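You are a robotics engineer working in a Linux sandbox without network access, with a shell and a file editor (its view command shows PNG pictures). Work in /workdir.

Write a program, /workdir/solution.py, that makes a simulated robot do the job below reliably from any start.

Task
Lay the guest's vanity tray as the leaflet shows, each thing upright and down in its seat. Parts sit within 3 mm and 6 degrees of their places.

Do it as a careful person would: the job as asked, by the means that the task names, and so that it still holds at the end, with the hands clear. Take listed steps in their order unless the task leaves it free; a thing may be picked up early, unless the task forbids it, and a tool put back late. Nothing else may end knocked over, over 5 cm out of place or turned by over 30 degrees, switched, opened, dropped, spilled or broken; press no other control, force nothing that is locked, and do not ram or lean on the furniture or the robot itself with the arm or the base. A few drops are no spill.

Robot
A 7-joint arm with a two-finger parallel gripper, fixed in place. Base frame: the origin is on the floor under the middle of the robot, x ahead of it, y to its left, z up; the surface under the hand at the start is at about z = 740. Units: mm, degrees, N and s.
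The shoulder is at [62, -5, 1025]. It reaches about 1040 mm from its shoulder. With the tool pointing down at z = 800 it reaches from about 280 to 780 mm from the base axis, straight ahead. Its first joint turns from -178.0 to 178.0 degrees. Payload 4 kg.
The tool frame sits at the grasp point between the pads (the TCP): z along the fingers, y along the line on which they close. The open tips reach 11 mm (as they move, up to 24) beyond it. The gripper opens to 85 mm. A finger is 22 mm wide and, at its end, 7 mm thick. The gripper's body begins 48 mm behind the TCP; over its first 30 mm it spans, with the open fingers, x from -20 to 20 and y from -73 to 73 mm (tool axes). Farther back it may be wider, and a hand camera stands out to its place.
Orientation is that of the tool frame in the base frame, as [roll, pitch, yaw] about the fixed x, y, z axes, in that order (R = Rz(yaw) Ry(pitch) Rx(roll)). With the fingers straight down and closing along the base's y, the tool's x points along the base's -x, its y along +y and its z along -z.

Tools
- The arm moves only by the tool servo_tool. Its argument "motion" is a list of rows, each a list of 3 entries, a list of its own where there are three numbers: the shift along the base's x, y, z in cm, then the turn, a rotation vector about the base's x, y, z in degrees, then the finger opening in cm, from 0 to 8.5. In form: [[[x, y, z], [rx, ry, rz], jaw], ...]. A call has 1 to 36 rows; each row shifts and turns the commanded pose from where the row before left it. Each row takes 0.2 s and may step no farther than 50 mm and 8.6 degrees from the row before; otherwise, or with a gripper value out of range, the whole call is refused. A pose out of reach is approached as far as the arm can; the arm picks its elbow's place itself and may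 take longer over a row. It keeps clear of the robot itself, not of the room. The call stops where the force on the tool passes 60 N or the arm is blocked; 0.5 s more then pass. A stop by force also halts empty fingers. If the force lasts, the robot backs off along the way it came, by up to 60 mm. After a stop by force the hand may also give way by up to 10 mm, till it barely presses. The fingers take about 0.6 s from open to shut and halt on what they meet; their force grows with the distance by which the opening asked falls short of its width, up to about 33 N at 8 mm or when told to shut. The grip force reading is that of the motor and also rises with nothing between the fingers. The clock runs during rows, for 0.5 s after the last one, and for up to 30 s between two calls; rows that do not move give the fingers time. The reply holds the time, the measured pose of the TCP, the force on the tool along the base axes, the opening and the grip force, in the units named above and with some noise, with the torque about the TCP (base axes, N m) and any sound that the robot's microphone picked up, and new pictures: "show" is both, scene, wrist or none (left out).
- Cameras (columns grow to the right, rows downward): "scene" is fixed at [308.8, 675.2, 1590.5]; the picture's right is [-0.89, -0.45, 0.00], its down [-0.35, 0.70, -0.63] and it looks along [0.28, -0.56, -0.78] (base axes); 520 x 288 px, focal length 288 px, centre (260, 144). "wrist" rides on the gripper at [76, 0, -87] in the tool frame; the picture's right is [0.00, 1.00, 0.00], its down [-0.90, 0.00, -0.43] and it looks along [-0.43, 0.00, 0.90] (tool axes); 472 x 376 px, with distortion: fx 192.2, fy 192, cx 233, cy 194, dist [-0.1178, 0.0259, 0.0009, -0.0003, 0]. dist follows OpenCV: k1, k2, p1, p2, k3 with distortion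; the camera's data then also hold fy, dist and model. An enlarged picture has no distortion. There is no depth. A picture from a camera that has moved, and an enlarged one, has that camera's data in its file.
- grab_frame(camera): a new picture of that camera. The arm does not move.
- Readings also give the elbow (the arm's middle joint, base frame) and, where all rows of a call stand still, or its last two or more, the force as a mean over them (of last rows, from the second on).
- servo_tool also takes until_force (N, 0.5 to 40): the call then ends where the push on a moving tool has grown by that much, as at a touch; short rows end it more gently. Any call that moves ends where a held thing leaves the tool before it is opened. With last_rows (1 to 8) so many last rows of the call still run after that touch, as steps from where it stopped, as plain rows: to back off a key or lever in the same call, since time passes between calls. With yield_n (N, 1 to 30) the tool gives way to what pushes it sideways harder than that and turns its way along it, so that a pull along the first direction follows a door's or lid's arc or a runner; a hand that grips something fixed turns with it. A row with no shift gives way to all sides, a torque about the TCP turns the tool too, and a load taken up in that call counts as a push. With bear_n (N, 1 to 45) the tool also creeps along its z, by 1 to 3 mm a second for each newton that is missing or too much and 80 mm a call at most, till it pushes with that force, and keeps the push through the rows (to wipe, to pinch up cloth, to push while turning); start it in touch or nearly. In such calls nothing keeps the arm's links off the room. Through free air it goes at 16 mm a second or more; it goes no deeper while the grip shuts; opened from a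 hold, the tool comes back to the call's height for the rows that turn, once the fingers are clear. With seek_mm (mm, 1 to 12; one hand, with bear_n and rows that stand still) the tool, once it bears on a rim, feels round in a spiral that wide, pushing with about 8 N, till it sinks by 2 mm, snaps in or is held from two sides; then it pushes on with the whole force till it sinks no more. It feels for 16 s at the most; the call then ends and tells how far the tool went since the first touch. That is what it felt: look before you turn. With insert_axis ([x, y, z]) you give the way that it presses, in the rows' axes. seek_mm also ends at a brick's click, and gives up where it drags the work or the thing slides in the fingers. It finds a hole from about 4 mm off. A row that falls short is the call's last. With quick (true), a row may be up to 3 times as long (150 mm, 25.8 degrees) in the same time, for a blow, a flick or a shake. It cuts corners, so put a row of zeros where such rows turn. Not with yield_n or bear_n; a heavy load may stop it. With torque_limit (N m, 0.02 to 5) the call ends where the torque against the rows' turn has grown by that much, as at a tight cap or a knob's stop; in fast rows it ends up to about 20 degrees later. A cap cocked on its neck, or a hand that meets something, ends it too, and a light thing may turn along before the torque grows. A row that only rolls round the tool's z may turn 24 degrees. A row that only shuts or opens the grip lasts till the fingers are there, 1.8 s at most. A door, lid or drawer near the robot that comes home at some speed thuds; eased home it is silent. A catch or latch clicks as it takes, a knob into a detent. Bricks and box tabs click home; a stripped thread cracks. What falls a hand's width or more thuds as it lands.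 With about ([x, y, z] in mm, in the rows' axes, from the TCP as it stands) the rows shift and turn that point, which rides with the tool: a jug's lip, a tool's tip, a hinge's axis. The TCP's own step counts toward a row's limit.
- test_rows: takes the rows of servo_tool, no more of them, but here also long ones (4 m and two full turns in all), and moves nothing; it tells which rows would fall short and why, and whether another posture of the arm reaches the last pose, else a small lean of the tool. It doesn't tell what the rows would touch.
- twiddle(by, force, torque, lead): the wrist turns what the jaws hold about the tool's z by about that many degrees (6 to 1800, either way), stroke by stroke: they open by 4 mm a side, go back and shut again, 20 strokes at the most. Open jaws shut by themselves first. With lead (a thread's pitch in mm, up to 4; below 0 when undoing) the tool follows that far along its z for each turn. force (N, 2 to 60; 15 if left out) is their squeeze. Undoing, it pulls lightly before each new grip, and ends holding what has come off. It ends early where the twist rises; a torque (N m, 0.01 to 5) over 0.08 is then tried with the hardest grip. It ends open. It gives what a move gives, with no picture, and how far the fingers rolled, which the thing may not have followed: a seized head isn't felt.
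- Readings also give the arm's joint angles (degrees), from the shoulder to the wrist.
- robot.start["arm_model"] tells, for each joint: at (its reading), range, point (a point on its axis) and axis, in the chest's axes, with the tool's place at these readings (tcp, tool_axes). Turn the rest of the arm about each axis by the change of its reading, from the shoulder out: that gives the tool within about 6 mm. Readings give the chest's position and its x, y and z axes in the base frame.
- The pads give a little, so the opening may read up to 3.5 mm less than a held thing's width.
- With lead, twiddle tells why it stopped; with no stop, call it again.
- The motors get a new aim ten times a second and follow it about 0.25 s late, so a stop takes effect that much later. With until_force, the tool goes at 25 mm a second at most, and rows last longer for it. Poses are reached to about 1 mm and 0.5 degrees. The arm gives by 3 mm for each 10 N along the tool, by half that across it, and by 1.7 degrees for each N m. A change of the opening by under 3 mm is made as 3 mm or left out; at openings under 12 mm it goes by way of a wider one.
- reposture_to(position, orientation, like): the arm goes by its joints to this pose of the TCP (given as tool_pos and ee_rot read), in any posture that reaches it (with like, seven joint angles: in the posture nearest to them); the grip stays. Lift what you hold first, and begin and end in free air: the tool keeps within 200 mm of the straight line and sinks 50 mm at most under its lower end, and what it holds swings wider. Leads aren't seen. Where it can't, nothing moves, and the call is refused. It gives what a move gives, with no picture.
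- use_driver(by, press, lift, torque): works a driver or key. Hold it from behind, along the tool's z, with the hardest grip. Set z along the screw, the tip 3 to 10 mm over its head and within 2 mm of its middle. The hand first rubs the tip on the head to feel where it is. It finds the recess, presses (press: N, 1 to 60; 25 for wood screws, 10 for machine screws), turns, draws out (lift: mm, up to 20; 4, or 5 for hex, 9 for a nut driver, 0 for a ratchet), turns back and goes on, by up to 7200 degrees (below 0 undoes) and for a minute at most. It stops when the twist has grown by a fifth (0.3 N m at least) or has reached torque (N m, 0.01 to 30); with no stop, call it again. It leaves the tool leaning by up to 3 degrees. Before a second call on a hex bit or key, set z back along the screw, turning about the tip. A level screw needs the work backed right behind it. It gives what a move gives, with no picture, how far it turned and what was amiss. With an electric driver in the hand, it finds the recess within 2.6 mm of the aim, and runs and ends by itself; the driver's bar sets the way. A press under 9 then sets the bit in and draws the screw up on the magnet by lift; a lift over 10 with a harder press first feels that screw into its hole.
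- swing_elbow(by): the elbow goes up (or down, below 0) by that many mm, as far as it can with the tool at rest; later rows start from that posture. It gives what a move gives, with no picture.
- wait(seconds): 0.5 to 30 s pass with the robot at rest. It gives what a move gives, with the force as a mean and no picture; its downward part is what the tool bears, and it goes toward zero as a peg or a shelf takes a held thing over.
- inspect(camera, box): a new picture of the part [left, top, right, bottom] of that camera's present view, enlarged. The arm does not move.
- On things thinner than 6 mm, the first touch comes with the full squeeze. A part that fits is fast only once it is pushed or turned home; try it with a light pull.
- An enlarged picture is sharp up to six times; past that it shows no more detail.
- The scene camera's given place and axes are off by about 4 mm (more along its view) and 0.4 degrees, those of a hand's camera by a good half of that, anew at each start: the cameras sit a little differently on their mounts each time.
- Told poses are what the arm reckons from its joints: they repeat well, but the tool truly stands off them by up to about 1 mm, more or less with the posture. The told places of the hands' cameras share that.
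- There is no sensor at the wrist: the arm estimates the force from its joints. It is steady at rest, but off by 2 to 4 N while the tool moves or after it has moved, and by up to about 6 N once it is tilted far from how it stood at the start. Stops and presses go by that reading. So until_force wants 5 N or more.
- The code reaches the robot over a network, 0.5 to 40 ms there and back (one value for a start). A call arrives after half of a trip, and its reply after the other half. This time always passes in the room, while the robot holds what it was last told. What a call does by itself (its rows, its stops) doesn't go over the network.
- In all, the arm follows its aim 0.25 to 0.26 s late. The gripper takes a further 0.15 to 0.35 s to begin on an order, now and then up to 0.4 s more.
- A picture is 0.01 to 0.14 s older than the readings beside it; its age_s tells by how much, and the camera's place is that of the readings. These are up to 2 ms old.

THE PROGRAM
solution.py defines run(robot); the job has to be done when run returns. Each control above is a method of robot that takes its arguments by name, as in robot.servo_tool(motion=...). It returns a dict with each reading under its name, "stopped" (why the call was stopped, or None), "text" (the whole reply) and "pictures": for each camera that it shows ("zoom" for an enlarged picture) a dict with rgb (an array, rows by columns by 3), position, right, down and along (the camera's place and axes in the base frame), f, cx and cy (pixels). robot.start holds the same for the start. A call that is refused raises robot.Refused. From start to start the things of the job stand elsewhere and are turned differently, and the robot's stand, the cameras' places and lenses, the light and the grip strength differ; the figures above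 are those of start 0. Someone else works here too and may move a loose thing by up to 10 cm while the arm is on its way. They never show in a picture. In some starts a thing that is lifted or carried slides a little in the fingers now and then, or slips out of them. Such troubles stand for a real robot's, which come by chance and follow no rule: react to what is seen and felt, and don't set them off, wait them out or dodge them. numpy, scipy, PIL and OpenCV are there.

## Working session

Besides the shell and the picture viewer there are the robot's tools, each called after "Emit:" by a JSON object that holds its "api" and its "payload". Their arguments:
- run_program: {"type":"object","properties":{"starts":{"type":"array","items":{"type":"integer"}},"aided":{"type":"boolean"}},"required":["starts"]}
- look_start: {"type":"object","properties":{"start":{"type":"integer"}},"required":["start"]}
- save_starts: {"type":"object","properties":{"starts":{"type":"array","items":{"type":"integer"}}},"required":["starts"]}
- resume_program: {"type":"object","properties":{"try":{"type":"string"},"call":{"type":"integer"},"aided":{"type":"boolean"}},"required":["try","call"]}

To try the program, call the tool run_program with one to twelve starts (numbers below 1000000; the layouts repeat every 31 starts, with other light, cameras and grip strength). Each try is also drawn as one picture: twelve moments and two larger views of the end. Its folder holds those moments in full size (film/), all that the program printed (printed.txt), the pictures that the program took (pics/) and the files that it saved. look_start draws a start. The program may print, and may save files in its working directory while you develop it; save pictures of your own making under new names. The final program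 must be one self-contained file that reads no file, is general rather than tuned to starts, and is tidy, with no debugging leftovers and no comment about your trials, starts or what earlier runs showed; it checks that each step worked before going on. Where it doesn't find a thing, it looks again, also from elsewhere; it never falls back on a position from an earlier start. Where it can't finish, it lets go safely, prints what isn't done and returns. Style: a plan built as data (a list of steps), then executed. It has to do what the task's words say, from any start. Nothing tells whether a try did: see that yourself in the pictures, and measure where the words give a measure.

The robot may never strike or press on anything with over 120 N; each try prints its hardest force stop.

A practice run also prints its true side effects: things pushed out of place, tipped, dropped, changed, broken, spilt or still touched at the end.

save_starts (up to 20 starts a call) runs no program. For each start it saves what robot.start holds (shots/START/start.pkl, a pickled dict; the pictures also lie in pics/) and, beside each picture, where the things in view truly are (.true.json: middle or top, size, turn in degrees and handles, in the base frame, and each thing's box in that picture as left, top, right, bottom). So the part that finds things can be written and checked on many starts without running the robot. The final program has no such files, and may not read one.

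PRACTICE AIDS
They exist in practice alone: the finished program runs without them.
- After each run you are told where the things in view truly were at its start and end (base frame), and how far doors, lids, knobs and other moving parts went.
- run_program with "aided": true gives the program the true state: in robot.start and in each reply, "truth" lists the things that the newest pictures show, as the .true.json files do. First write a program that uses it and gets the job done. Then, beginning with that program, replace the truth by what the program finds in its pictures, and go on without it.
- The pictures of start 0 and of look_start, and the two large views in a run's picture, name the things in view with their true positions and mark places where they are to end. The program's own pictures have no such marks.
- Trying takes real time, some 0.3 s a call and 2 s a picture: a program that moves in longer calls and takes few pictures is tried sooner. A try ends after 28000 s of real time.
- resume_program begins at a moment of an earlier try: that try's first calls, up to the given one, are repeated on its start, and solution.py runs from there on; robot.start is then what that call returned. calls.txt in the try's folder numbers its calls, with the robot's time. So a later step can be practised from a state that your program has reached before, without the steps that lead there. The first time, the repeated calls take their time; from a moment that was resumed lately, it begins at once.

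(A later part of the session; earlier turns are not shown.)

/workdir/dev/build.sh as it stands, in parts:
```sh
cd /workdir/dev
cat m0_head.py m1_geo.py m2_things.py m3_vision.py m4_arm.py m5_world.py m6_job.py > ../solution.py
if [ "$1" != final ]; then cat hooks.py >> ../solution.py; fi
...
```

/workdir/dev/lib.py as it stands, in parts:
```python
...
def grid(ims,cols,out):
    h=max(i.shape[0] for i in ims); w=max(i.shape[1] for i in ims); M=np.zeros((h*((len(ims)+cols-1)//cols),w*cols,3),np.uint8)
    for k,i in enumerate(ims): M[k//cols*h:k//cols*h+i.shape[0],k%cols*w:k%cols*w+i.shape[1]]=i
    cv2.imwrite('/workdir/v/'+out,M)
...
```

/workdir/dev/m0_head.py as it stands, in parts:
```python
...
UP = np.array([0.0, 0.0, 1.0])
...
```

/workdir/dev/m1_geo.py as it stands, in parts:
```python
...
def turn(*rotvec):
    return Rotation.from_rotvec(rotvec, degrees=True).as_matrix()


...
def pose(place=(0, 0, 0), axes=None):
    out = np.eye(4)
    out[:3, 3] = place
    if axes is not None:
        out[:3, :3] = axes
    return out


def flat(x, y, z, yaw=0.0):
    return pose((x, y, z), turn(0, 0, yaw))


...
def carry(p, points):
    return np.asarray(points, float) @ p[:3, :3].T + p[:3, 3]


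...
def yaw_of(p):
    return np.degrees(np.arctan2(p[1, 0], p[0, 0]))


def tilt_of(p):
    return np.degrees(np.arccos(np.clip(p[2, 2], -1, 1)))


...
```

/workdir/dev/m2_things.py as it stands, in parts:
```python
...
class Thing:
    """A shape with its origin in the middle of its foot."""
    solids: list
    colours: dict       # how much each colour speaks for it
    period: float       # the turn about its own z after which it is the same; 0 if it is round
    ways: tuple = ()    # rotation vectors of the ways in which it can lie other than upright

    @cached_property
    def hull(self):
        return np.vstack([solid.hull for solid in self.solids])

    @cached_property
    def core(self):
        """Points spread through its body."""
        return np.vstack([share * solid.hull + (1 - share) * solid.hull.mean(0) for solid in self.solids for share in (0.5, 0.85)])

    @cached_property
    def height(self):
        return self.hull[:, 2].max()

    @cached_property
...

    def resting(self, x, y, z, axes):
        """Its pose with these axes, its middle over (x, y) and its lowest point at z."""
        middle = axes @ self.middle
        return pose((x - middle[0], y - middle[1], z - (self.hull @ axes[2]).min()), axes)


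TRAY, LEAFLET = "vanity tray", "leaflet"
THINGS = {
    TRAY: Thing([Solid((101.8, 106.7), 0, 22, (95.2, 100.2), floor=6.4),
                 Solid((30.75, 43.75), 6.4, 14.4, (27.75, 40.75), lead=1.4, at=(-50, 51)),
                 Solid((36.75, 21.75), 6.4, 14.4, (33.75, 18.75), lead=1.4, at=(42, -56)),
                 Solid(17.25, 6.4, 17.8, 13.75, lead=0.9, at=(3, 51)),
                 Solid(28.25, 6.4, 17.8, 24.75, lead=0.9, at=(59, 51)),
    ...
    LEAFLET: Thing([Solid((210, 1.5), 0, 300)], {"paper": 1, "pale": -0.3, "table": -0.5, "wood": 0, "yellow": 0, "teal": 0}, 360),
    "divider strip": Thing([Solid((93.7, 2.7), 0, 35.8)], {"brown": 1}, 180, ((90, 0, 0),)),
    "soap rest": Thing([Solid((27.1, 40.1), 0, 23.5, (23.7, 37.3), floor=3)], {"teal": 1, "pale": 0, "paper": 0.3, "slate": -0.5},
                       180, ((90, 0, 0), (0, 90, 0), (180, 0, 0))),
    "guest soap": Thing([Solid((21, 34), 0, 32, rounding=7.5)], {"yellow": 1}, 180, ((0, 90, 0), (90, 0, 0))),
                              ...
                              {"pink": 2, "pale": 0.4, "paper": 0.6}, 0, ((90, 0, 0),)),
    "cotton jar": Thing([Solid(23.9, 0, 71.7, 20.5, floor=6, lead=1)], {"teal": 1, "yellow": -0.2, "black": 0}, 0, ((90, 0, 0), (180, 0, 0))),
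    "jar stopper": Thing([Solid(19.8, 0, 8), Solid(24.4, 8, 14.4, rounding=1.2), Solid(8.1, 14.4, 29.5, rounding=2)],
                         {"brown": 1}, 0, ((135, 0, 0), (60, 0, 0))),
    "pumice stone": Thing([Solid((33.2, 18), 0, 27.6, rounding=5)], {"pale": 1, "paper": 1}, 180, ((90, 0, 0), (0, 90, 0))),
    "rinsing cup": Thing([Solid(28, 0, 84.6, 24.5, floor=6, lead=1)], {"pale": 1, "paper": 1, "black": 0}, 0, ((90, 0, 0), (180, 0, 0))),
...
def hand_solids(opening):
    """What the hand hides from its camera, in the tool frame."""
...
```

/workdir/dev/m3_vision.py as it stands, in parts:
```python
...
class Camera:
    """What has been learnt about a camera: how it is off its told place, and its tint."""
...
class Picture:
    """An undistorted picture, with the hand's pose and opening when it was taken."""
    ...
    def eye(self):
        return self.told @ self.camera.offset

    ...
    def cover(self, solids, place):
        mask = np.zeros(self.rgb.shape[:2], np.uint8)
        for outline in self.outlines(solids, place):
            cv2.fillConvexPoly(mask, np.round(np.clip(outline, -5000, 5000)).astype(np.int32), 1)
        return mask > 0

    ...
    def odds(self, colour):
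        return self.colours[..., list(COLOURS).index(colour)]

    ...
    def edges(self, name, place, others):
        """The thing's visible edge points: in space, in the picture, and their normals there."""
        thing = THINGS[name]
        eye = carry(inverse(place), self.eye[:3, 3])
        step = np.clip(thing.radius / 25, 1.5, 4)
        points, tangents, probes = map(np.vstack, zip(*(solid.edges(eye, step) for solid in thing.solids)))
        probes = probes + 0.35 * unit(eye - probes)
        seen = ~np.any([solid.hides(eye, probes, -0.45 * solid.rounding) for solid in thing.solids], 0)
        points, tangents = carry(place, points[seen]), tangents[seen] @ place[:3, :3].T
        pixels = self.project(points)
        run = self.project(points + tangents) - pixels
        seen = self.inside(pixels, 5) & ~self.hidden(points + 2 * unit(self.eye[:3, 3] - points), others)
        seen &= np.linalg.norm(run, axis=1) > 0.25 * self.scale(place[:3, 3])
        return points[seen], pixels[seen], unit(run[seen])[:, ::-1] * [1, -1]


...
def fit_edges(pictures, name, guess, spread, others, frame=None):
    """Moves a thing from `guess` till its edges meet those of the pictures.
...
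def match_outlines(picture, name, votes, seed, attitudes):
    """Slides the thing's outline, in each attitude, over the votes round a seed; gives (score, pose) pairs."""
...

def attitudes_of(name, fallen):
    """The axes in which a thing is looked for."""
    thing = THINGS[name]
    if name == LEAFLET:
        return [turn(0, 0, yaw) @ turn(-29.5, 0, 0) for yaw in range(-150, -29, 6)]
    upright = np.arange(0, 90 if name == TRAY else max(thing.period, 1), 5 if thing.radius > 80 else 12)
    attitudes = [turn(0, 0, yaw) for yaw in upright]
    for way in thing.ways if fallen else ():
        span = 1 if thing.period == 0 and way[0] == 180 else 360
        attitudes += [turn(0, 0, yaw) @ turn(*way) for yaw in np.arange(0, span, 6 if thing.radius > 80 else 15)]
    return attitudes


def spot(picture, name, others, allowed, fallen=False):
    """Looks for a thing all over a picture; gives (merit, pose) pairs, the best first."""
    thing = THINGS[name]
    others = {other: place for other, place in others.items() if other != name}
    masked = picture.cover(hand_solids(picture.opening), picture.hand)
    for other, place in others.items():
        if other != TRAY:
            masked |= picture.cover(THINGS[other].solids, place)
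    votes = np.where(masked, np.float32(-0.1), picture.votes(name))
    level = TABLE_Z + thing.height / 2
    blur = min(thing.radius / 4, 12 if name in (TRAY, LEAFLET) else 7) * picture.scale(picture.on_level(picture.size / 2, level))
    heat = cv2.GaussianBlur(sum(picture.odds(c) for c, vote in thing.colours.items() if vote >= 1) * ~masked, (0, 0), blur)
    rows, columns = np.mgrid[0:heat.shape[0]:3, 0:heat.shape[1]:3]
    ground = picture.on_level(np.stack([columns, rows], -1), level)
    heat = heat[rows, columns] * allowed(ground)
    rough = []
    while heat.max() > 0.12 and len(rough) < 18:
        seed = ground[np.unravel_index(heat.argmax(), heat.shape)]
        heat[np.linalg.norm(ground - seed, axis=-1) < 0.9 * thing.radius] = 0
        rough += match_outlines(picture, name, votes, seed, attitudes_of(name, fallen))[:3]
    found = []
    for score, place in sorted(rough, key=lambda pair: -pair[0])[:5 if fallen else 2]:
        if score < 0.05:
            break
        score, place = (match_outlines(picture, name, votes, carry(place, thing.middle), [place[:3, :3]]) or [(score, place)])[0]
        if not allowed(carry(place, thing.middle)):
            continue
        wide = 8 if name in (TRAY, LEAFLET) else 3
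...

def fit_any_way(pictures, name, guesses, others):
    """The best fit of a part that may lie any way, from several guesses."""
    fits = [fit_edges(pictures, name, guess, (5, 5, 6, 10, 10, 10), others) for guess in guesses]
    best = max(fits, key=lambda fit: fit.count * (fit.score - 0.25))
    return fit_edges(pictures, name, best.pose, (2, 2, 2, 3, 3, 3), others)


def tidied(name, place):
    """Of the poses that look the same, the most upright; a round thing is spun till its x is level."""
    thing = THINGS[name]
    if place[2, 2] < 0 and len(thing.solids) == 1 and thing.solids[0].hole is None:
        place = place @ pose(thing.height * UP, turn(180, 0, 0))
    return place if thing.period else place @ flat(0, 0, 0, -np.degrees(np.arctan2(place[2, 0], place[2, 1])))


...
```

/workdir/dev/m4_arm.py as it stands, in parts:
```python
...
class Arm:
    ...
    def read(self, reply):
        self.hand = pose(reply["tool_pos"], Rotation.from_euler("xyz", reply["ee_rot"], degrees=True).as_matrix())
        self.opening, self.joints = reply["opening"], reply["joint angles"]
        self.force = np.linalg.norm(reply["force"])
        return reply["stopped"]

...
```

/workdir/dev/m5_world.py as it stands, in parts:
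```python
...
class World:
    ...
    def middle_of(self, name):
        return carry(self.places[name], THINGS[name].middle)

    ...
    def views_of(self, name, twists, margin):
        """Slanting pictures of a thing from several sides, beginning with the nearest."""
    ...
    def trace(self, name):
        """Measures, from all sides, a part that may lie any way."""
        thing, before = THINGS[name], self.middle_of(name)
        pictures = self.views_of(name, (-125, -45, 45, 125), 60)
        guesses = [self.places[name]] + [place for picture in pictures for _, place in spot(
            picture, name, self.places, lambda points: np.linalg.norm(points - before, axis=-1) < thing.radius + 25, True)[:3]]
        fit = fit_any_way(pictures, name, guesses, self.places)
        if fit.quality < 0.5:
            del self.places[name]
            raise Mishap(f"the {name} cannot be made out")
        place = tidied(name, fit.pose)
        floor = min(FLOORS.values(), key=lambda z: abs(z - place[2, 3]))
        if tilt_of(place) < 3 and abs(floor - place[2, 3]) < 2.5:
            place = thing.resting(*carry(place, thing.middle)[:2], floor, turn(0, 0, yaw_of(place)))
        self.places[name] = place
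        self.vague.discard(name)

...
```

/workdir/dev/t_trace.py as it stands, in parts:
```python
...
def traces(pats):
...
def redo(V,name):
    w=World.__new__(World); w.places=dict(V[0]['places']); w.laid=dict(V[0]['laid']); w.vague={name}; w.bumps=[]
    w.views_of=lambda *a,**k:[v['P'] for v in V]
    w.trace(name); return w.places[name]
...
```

View /workdir/v/a.png

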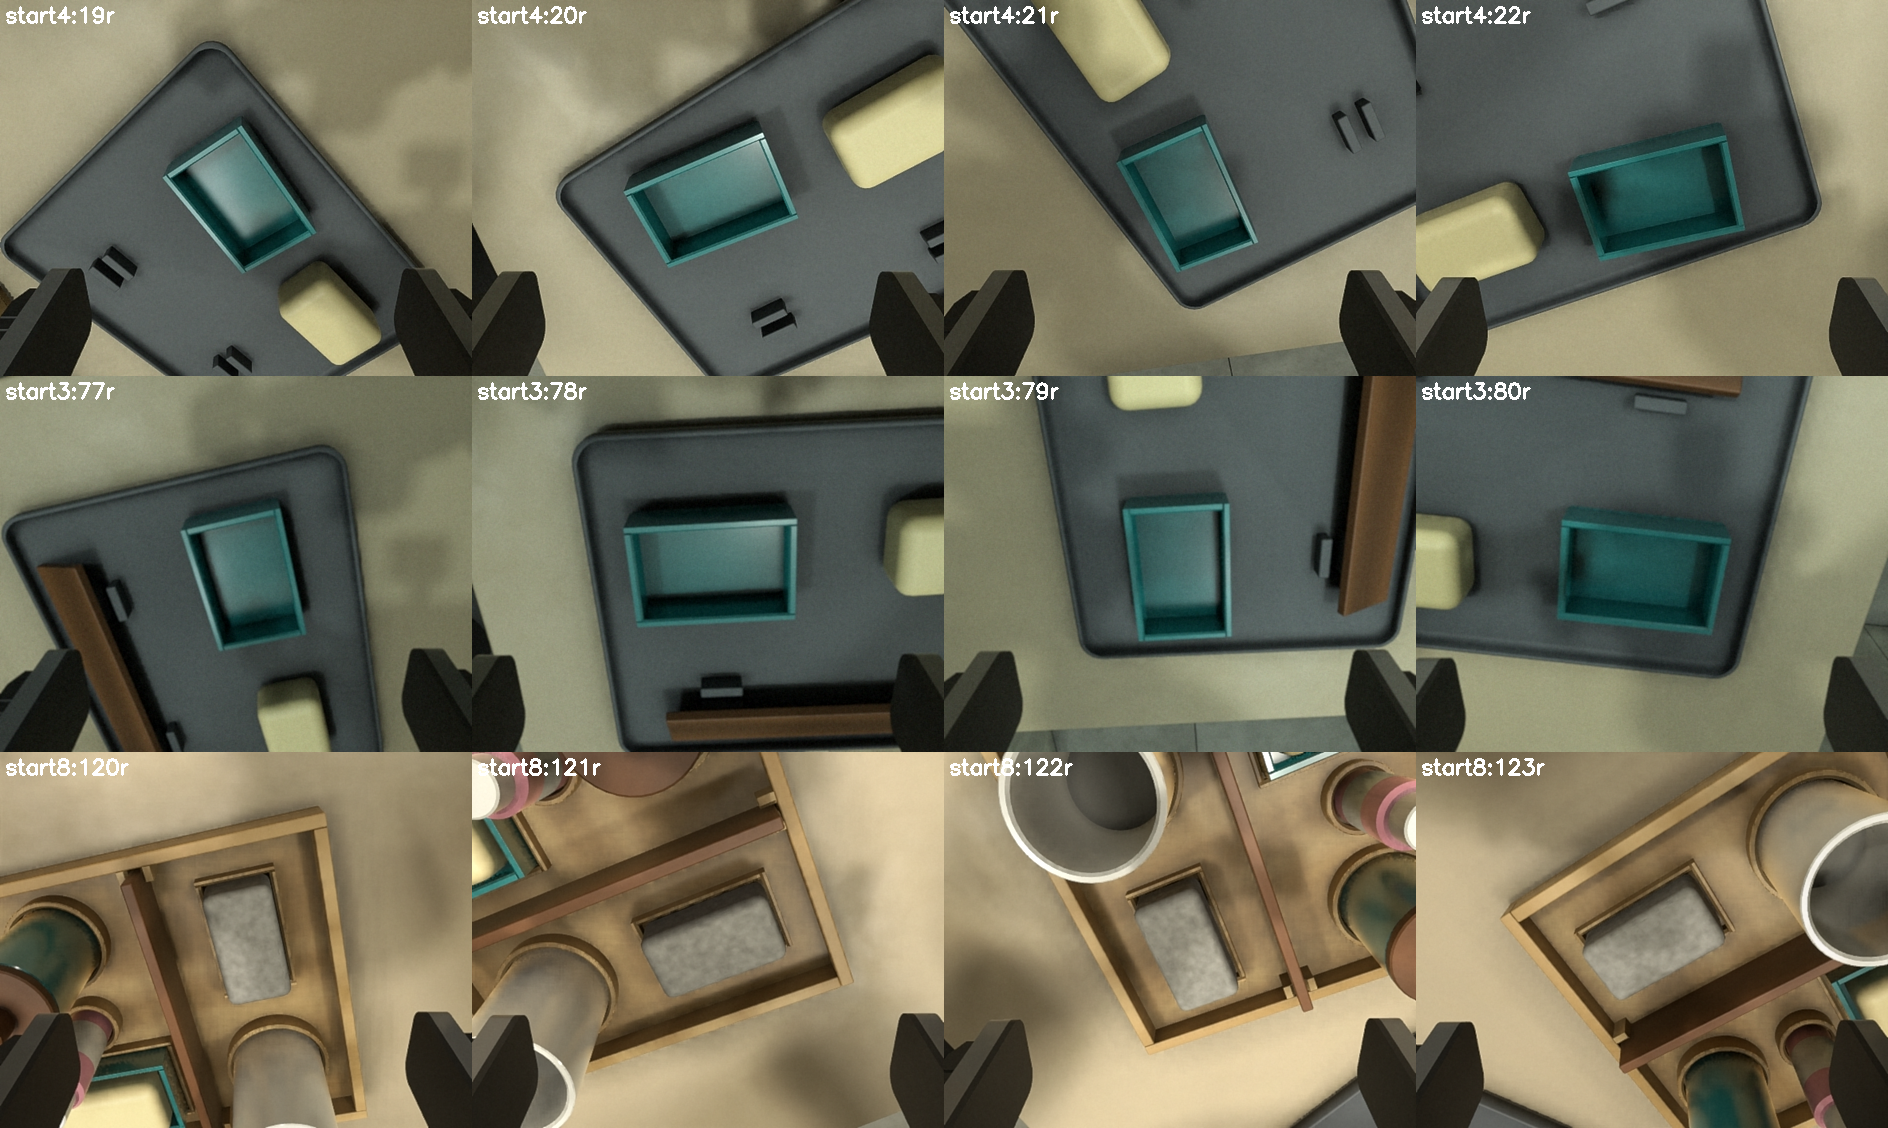

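```bash
cd /workdir/dev; cat > t_tr2.py <<'E'
from t_trace import *
import t_trace, lib
G=lib.__dict__
f0=G['fit_edges']
def fe(pictures,name,guess,spread,others,frame=None):
    f=f0(pictures,name,guess,spread,others,frame)
    if len(pictures)>1: print('   guess tilt %.0f ->'%tilt_of(guess),np.round(carry(f.pose,THINGS[name].middle),1),'tilt %.0f yaw %.0f q %.2f s %.2f n %d m %.0f'%(tilt_of(f.pose),yaw_of(f.pose),f.quality,f.score,f.count,f.count*(f.score-.25)))
    return f
G['fit_edges']=fe
for a in sys.argv[1:]:
    d,i=a.split(':')
    for d_,i_,V,name,f in traces([d]):
        if i_==int(i):
            print(a,V[-1]['T'].get(name)); 
            try: redo(V,name)
            except Mishap as m: print(m)
E
python3 t_tr2.py 014_start4:19 016_start8:120 016_start8:131 014_start2:83
```

```text
014_start4:19 {'name': 'soap rest', 'centre': [523.0, 311.0, 756.0], 'size': [54.0, 80.0, 24.0], 'yaw': -77.0, 'tilt': 0, 'foot_top_z': [744.0, 768.0]}
   guess tilt 180 -> [522.6 311.9 756.9] tilt 180 yaw 103 q 0.88 s 0.60 n 922 m 320
   guess tilt 180 -> [522.6 311.9 756.9] tilt 180 yaw 103 q 0.88 s 0.60 n 922 m 320
   guess tilt 180 -> [522.6 311.9 756.9] tilt 180 yaw -77 q 0.88 s 0.60 n 922 m 320
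   guess tilt 180 -> [522.6 311.9 756.9] tilt 180 yaw 103 q 0.88 s 0.60 n 922 m 320
   guess tilt 180 -> [522.6 311.9 756.9] tilt 180 yaw 103 q 0.88 s 0.60 n 922 m 320
   guess tilt 180 -> [522.6 311.9 756.9] tilt 180 yaw -77 q 0.88 s 0.60 n 922 m 320
   guess tilt 180 -> [522.6 311.9 756.9] tilt 180 yaw 103 q 0.88 s 0.60 n 922 m 320
   guess tilt 180 -> [522.6 311.9 756.9] tilt 180 yaw 103 q 0.88 s 0.60 n 922 m 320
   guess tilt 180 -> [522.6 311.9 756.9] tilt 180 yaw -77 q 0.88 s 0.60 n 922 m 320
   guess tilt 180 -> [522.6 311.9 756.9] tilt 180 yaw 103 q 0.88 s 0.60 n 922 m 320
   guess tilt 180 -> [522.6 311.9 756.9] tilt 180 yaw 103 q 0.88 s 0.60 n 922 m 320
   guess tilt 180 -> [522.6 311.9 756.9] tilt 180 yaw -77 q 0.88 s 0.60 n 922 m 320
   guess tilt 180 -> [522.6 311.9 756.9] tilt 180 yaw 103 q 0.88 s 0.60 n 922 m 320
   guess tilt 180 -> [522.6 311.9 756.9] tilt 180 yaw 103 q 0.88 s 0.60 n 922 m 320
016_start8:120 {'name': 'pumice stone', 'centre': [500.0, 130.0, 760.0], 'size': [66.0, 36.0, 28.0], 'yaw': 84.0, 'tilt': 0, 'foot_top_z': [746.0, 774.0]}
   guess tilt 6 -> [501.4 130.2 759.2] tilt 5 yaw -96 q 0.75 s 0.44 n 371 m 70
   guess tilt 90 -> [496.8 120.3 781.6] tilt 90 yaw 79 q 0.36 s 0.25 n 551 m -1
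   guess tilt 90 -> [496.8 120.3 781.6] tilt 90 yaw 79 q 0.36 s 0.25 n 551 m -1
   guess tilt 90 -> [496.8 120.3 781.6] tilt 90 yaw 79 q 0.36 s 0.25 n 551 m -1
   guess tilt 90 -> [501.3 128.4 773.7] tilt 93 yaw 84 q 0.49 s 0.36 n 568 m 64
   guess tilt 90 -> [501.3 128.4 773.7] tilt 93 yaw 84 q 0.49 s 0.36 n 568 m 63
   guess tilt 90 -> [501.3 128.4 773.7] tilt 87 yaw -96 q 0.49 s 0.36 n 568 m 63
   guess tilt 0 -> [501.3 130.1 759.2] tilt 5 yaw 84 q 0.76 s 0.44 n 371 m 69
   guess tilt 90 -> [504.1 129.9 755.7] tilt 94 yaw 82 q 0.55 s 0.38 n 325 m 43
   guess tilt 90 -> [504.1 129.9 755.7] tilt 86 yaw -98 q 0.55 s 0.38 n 325 m 43
   guess tilt 0 -> [501.4 130.3 759.2] tilt 3 yaw 85 q 0.72 s 0.43 n 337 m 60
   guess tilt 90 -> [494.9 128.9 760.5] tilt 85 yaw 84 q 0.41 s 0.26 n 467 m 6
   guess tilt 90 -> [494.9 128.9 760.5] tilt 95 yaw -96 q 0.41 s 0.26 n 467 m 6
   guess tilt 5 -> [501.4 130.3 759.3] tilt 6 yaw -96 q 0.74 s 0.44 n 375 m 73
016_start8:131 {'name': 'pumice stone', 'centre': [419.0, 204.0, 754.0], 'size': [66.0, 36.0, 28.0], 'yaw': 79.0, 'tilt': 0, 'foot_top_z': [740.0, 768.0]}
   guess tilt 90 -> [424.5 221.7 772.9] tilt 94 yaw -30 q 0.39 s 0.26 n 568 m 6
   guess tilt 90 -> [416.7 203.4 761.6] tilt 91 yaw 80 q 0.51 s 0.33 n 566 m 48
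   guess tilt 90 -> [416.7 203.4 761.6] tilt 89 yaw -100 q 0.51 s 0.33 n 566 m 48
   guess tilt 90 -> [416.7 203.4 761.6] tilt 91 yaw 80 q 0.51 s 0.33 n 566 m 48
   guess tilt 90 -> [420.5 222.3 773.3] tilt 84 yaw -172 q 0.39 s 0.25 n 567 m 1
   guess tilt 90 -> [420.5 222.3 773.3] tilt 96 yaw -172 q 0.39 s 0.25 n 568 m 0
   guess tilt 90 -> [420.5 222.3 773.3] tilt 84 yaw -171 q 0.38 s 0.25 n 567 m 1
   guess tilt 90 -> [420.1 205.4 755.4] tilt 71 yaw 81 q 0.58 s 0.41 n 534 m 86
   guess tilt 90 -> [420.1 205.4 755.4] tilt 109 yaw -99 q 0.58 s 0.41 n 534 m 86
   guess tilt 90 -> [420.1 205.4 755.4] tilt 71 yaw 81 q 0.58 s 0.41 n 534 m 86
   guess tilt 90 -> [419.5 189.2 773.7] tilt 92 yaw -38 q 0.32 s 0.21 n 568 m -20
   guess tilt 90 -> [419.5 189.2 773.7] tilt 92 yaw -38 q 0.32 s 0.21 n 568 m -20
   guess tilt 90 -> [419.5 189.2 773.7] tilt 88 yaw -38 q 0.32 s 0.21 n 568 m -20
   guess tilt 71 -> [420.1 205.4 755.4] tilt 71 yaw 81 q 0.59 s 0.41 n 534 m 86
014_start2:83 {'name': 'pumice stone', 'centre': [483.0, 120.0, 760.0], 'size': [66.0, 36.0, 28.0], 'yaw': 82.0, 'tilt': 0, 'foot_top_z': [746.0, 774.0]}
   guess tilt 2 -> [480.4 118.6 764.7] tilt 0 yaw -98 q 0.62 s 0.43 n 568 m 101
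   guess tilt 90 -> [477.3 107.6 781.2] tilt 90 yaw -95 q 0.34 s 0.23 n 508 m -9
   guess tilt 90 -> [477.3 107.6 781.2] tilt 90 yaw -95 q 0.34 s 0.23 n 508 m -9
   guess tilt 90 -> [477.3 107.6 781.2] tilt 90 yaw -95 q 0.34 s 0.23 n 508 m -9
   guess tilt 90 -> [480.9 118.5 773. ] tilt 101 yaw 82 q 0.48 s 0.32 n 568 m 42
   guess tilt 90 -> [477.5 120.6 755.7] tilt 101 yaw 83 q 0.56 s 0.35 n 345 m 34
   guess tilt 90 -> [477.5 120.6 755.7] tilt 79 yaw -97 q 0.56 s 0.35 n 345 m 34
   guess tilt 0 -> [483.3 118.7 758.8] tilt 3 yaw 83 q 0.67 s 0.43 n 333 m 62
   guess tilt 90 -> [492.1 128.  778.3] tilt 92 yaw 62 q 0.32 s 0.19 n 552 m -32
   guess tilt 90 -> [492.1 128.  778.3] tilt 88 yaw 62 q 0.32 s 0.19 n 552 m -32
   guess tilt 0 -> [483.  119.8 759.4] tilt 4 yaw 81 q 0.75 s 0.44 n 335 m 63
   guess tilt 90 -> [479.9 121.  757.2] tilt 92 yaw 83 q 0.48 s 0.34 n 331 m 28
   guess tilt 90 -> [479.9 121.  757.2] tilt 88 yaw -97 q 0.48 s 0.34 n 331 m 28
   guess tilt 0 -> [480.4 118.6 764.7] tilt 1 yaw -98 q 0.63 s 0.43 n 568 m 101
```

```bash
cd /workdir/dev; mkdir -p old/c4; cp m*.py old/c4/; python3 - <<'E'
import re
s=open('m3_vision.py').read()
s=s.replace('''def attitudes_of(name, fallen):
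    """The axes in which a thing is looked for."""
    thing = THINGS[name]
    if name == LEAFLET:
        return [turn(0, 0, yaw) @ turn(-29.5, 0, 0) for yaw in range(-150, -29, 6)]
    upright = np.arange(0, 90 if name == TRAY else max(thing.period, 1), 5 if thing.radius > 80 else 12)
    attitudes = [turn(0, 0, yaw) for yaw in upright]
    for way in thing.ways if fallen else ():
        span = 1 if thing.period == 0 and way[0] == 180 else 360
        attitudes += [turn(0, 0, yaw) @ turn(*way) for yaw in np.arange(0, span, 6 if thing.radius > 80 else 15)]
    return attitudes


def spot(picture, name, others, allowed, fallen=False):
    """Looks for a thing all over a picture; gives (merit, pose) pairs, the best first."""
    thing = THINGS[name]
    others = {other: place for other, place in others.items() if other != name}
    masked = picture.cover(hand_solids(picture.opening), picture.hand)
    for other, place in others.items():
        if other != TRAY:
            masked |= picture.cover(THINGS[other].solids, place)
    votes = np.where(masked, np.float32(-0.1), picture.votes(name))
''','''def attitudes_of(name, fallen):
    """The axes in which a thing is looked for: a list for each way that it can lie."""
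    thing = THINGS[name]
    if name == LEAFLET:
        return [[turn(0, 0, yaw) @ turn(-29.5, 0, 0) for yaw in range(-150, -29, 6)]]
    spans = {(0, 0, 0): 90 if name == TRAY else max(thing.period, 1), **dict.fromkeys(thing.ways if fallen else (), thing.period or 360)}
    return [[turn(0, 0, yaw) @ turn(*way) for yaw in range(0, span, 5 if thing.radius > 80 else 12)] for way, span in spans.items()]


def open_votes(picture, name, others):
    """The colour votes for a thing, and the mask of the hand and the other things, where there are none."""
    masked = picture.cover(hand_solids(picture.opening), picture.hand)
    for other in set(others) - {name, TRAY}:
        masked |= picture.cover(THINGS[other].solids, others[other])
    return np.where(masked, np.float32(-0.1), picture.votes(name)), masked


def spot(picture, name, others, allowed, fallen=False):
    """Looks for a thing all over a picture; gives (merit, pose) pairs, the best first."""
    thing = THINGS[name]
    votes, masked = open_votes(picture, name, others)
''')
s=s.replace('''votes, seed, attitudes_of(name, fallen))[:3]''','''votes, seed, sum(attitudes_of(name, fallen), []))[:3]''')
a=s.index('def fit_any_way'); b=s.index('def tidied')
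s=s[:a]+'''def fit_any_way(pictures, name, guess, others):
    """The best fit of a part that may lie any way near a guess; to lie flat is likelier than to lean."""
    thing, guesses = THINGS[name], [guess]
    for picture in pictures:
        votes = open_votes(picture, name, others)[0]
        for attitudes in attitudes_of(name, True):
            guesses += [place for _, place in match_outlines(picture, name, votes, carry(guess, thing.middle), attitudes)[:1]]
    lying = sorted((fit_edges(pictures, name, place, (5, 5, 3, 0, 0, 8), others) for place in guesses[1:]), key=lambda fit: -fit.score)
    leaning = max((fit_edges(pictures, name, place, (5, 5, 6, 10, 10, 10), others) for place in [guess] + [fit.pose for fit in lying[:4]]),
                  key=lambda fit: fit.score)
    leaning = fit_edges(pictures, name, leaning.pose, (3, 3, 3, 6, 6, 3), others)
    fit = lying[0] if lying and lying[0].score > leaning.score - 0.06 else leaning
    if thing.solids[0].hole is None:
        return fit
    ends = [fit_edges(pictures, name, fit.pose @ end, (1, 1, 1, 0, 0, 1), others) for end in (np.eye(4), thing.flip)]
    return max(ends, key=lambda fit: fit.count * (fit.score - 0.25))


'''+s[b:]
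s=s.replace("place = place @ pose(thing.height * UP, turn(180, 0, 0))","place = place @ thing.flip")
open('m3_vision.py','w').write(s)
s=open('m2_things.py').read()
s=s.replace('''    def resting(self''','''    @cached_property
    def flip(self):
        """The turn that swaps its ends."""
        return pose(self.height * UP, turn(180, 0, 0))

    def resting(self''')
s=s.replace("180, ((90, 0, 0), (0, 90, 0), (180, 0, 0))),","180, ((90, 0, 0), (0, 90, 0))),").replace("0, ((90, 0, 0), (180, 0, 0))),","0, ((90, 0, 0),)),")
s=s.replace("# rotation vectors of the ways in which it can lie other than upright","# rotation vectors of the ways in which it can lie on its side")
open('m2_things.py','w').write(s)
s=open('m5_world.py').read()
s=s.replace('''        thing, before = THINGS[name], self.middle_of(name)
        pictures = self.views_of(name, (-125, -45, 45, 125), 60)
        guesses = [self.places[name]] + [place for picture in pictures for _, place in spot(
            picture, name, self.places, lambda points: np.linalg.norm(points - before, axis=-1) < thing.radius + 25, True)[:3]]
        fit = fit_any_way(pictures, name, guesses, self.places)
''','''        thing = THINGS[name]
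        pictures = self.views_of(name, (-125, -45, 45, 125), 60)
        fit = fit_any_way(pictures, name, self.places[name], self.places)
''')
open('m5_world.py','w').write(s)
E
(python3 t_trace.py 013 014_start0 014_start2 014_start4 016_start8 > /tmp/a.txt &  python3 t_trace.py 014_start3 016_start[567] > /tmp/b.txt; wait); cat /tmp/a.txt /tmp/b.txt | grep -e BAD -e MISH -e Err -e 'true [89]' -e "no truth"; cat /tmp/a.txt /tmp/b.txt | wc -l
```

```text
013_start18 63 4 rinsing cup err [-0.7  0.9 -0.2] tilt 90 true 90 axis [-0.6 -0.8]  5s
013_start19 26 4 guest soap err [   1.5 -265.4   -6.5] tilt 3 true 0 axis  BAD 3s
013_start19 35 4 guest soap err [   9.3 -264.6    0. ] tilt 0 true 0 axis  BAD 3s
013_start19 44 4 guest soap err [   1.4 -265.6   -4. ] tilt 0 true 0 axis  BAD 3s
013_start19 59 4 guest soap err [-2.00e-01 -2.65e+02  0.00e+00] tilt 0 true 0 axis  BAD 3s
013_start19 75 4 guest soap err [  11.5 -268.1   -4. ] tilt 0 true 0 axis  BAD 4s
014_start0 13 4 divider strip err [ 0.1 -0.1 -1.3] tilt 68 true 59 axis [-0.1 -0.9] BAD 4s
014_start0 27 4 divider strip err [-0.4 -0.1  0.3] tilt 90 true 90 axis [0.1 1. ]  4s
014_start4 28 4 soap rest err [0.  1.3 0.5] tilt 90 true 90 axis [ 1.  -0.1]  7s
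014_start4 77 4 rinsing cup err [-0.2  0.4  0.2] tilt 90 true 90 axis [-0.1 -1. ]  5s
014_start4 83 4 rinsing cup err [-0.2  1.1  0.3] tilt 90 true 90 axis [-0.9  0.4]  5s
014_start3 26 4 divider strip err [ 0.3 -2.1  0.6] tilt 77 true 68 axis [0. 1.] BAD 4s
014_start3 37 4 divider strip err [ 0.2 -3.1  4.9] tilt 80 true 63 axis [0. 1.] BAD 4s
014_start3 48 4 divider strip err [ 0.2 -2.   1.8] tilt 77 true 68 axis [0. 1.] BAD 4s
014_start3 59 4 divider strip err [ 0.1 -2.5  1.7] tilt 77 true 68 axis [0. 1.] BAD 4s
014_start3 83 4 soap rest err [ 0.4 -0.4  0.4] tilt 90 true 90 axis [0.8 0.6]  6s
014_start3 99 4 soap rest err [ 0.7 -0.6  1. ] tilt 90 true 90 axis [0.8 0.6]  7s
014_start3 111 4 soap rest err [ 0.7 -0.8  0.9] tilt 90 true 90 axis [0.8 0.6]  6s
014_start3 151 4 lotion miniature err [-1.  -1.4  1.5] tilt 90 true 90 axis [-1.  0.]  4s
016_start5 59 4 cotton jar err [-0.5 -0.1 -0.5] tilt 90 true 90 axis [0. 1.]  5s
016_start5 65 4 cotton jar err [ 0.1  0.2 -0.4] tilt 90 true 90 axis [ 0.7 -0.7]  5s
016_start5 71 cotton jar no truth
016_start5 77 4 cotton jar err [-0.1  0.6 -1.2] tilt 90 true 90 axis [ 1.  -0.1]  5s
016_start5 89 4 cotton jar err [-0.1  0.5 -0.8] tilt 90 true 90 axis [ 1.  -0.1]  5s
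016_start5 95 4 cotton jar err [-0.7  1.  -0.7] tilt 90 true 90 axis [-0.7  0.7]  5s
016_start5 239 4 rinsing cup err [ 0.1 -0.4  0. ] tilt 90 true 90 axis [-0.4 -0.9]  5s
016_start6 44 4 lotion miniature err [-0.3  1.   0.5] tilt 90 true 90 axis [-1.   0.2]  4s
016_start6 117 4 rinsing cup err [-0.2  0.6 -0.2] tilt 90 true 90 axis [-0.9  0.4]  5s
016_start7 39 4 guest soap err [-1.2 -1.1 -0. ] tilt 90 true 90 axis [0. 1.]  4s
016_start7 45 4 guest soap err [-0.6 -1.5  0.1] tilt 90 true 90 axis [-0.7  0.7]  4s
016_start7 64 4 lotion miniature err [-1.2 -1.3  0.7] tilt 90 true 89 axis [0.9 0.5]  4s
016_start7 70 4 lotion miniature err [-0.7 -0.6  0.4] tilt 90 true 89 axis [-0.6 -0.8]  4s
016_start7 163 4 rinsing cup err [-0.8 -1.1 -0.6] tilt 90 true 90 axis [0.5 0.9]  5s
016_start7 169 4 rinsing cup err [-1.6 -1.3  0.1] tilt 90 true 90 axis [-0.1 -1. ]  5s
73
```

```bash
cd /workdir/dev; cat > t_sp.py <<'E'
from lib import *
import sys
ims=[]
for d in sys.argv[1:]:
    L=pickle.load(open(f'/workdir/runs/{d}/log.pkl','rb')); v=L[8]; T={t['name']:t for u in L[:8] for t in u['truth'] or []}
    im=np.full((560,460,3),255,np.uint8); f=lambda p:np.round(np.c_[np.array(p)[...,0].ravel()*.35+20,280-np.array(p)[...,1].ravel()*.35+20]).astype(np.int32)
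    cv2.polylines(im,[f(v['table'])],True,(0,0,0),1)
    for n,t in T.items():
        s=np.array(t['size'][:2])/2; c=carry(flat(*t['centre'],t['yaw']),[[s[0],s[1],0],[-s[0],s[1],0],[-s[0],-s[1],0],[s[0],-s[1],0]]); cv2.polylines(im,[f(c)],True,(200,0,0),1)
    for s in v['spots']: cv2.circle(im,tuple(f([s])[0]),5,(0,0,255) if s[2]<742 else (0,160,0),-1)
    cv2.circle(im,(20,300),20,(0,0,0),1); ims.append(im)
grid(ims,4,'a.png')
E
python3 t_sp.py 016_start5 016_start6 016_start7 016_start8
```

```text
(no output)
```

View /workdir/v/a.png

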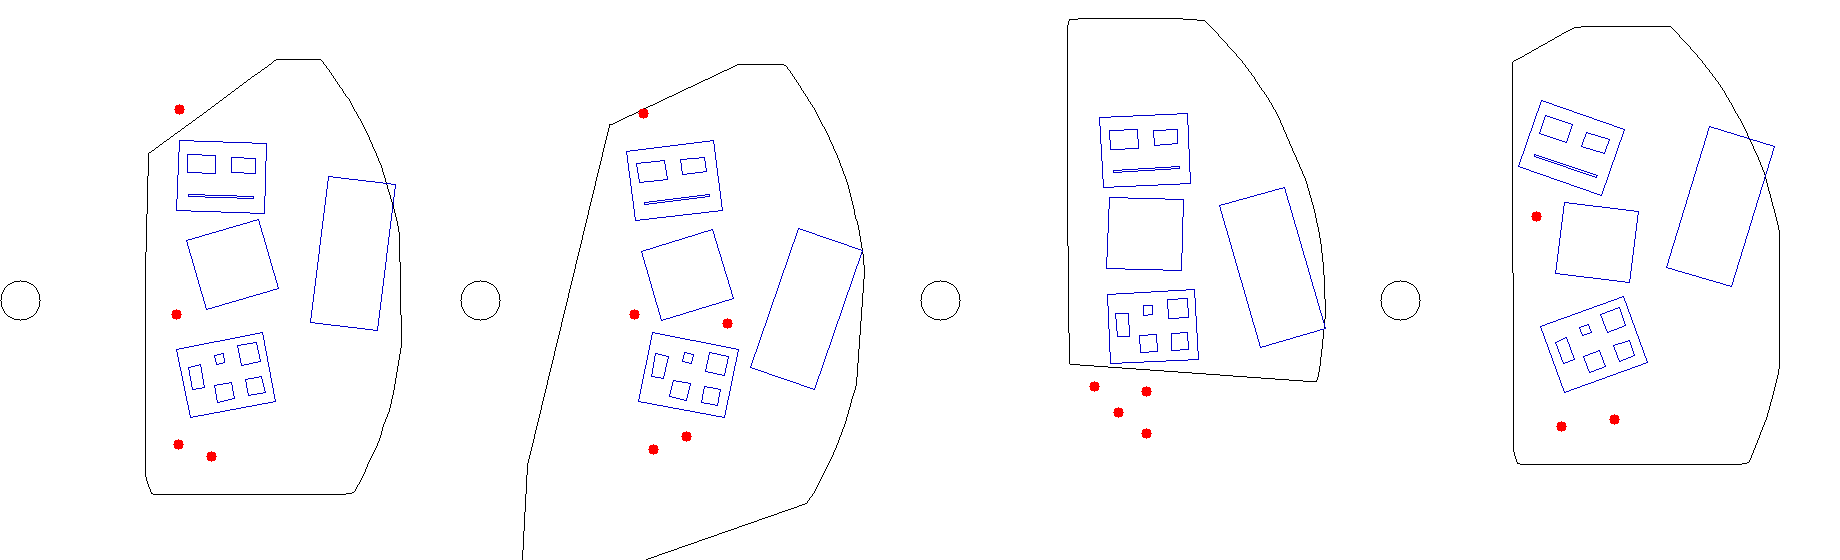

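```bash
cd /workdir/dev; cat > t_tab.py <<'E'
from lib import *
import sys
ims=[]
for k in sys.argv[1:]:
    f=glob.glob(f'/workdir/shots/{k}/start.pkl')
    S=pickle.load(open(f[0],'rb')); d=S['pictures']['scene']; P=Picture(Camera('scene',d),d,np.eye(4),85)
    im=d['rgb'][:,:,::-1].copy(); m=im.copy(); m[P.odds('table')>.6]=(0,0,255); ims+= [im,m]
grid(ims,4,'a.png')
E
ls ../shots | tr '\n' ' '; python3 t_tab.py 5 6 7 8
```

```text
0 1 10 11 12 13 14 15 16 17 18 19 2 3 4 5 6 7 8 9 
```

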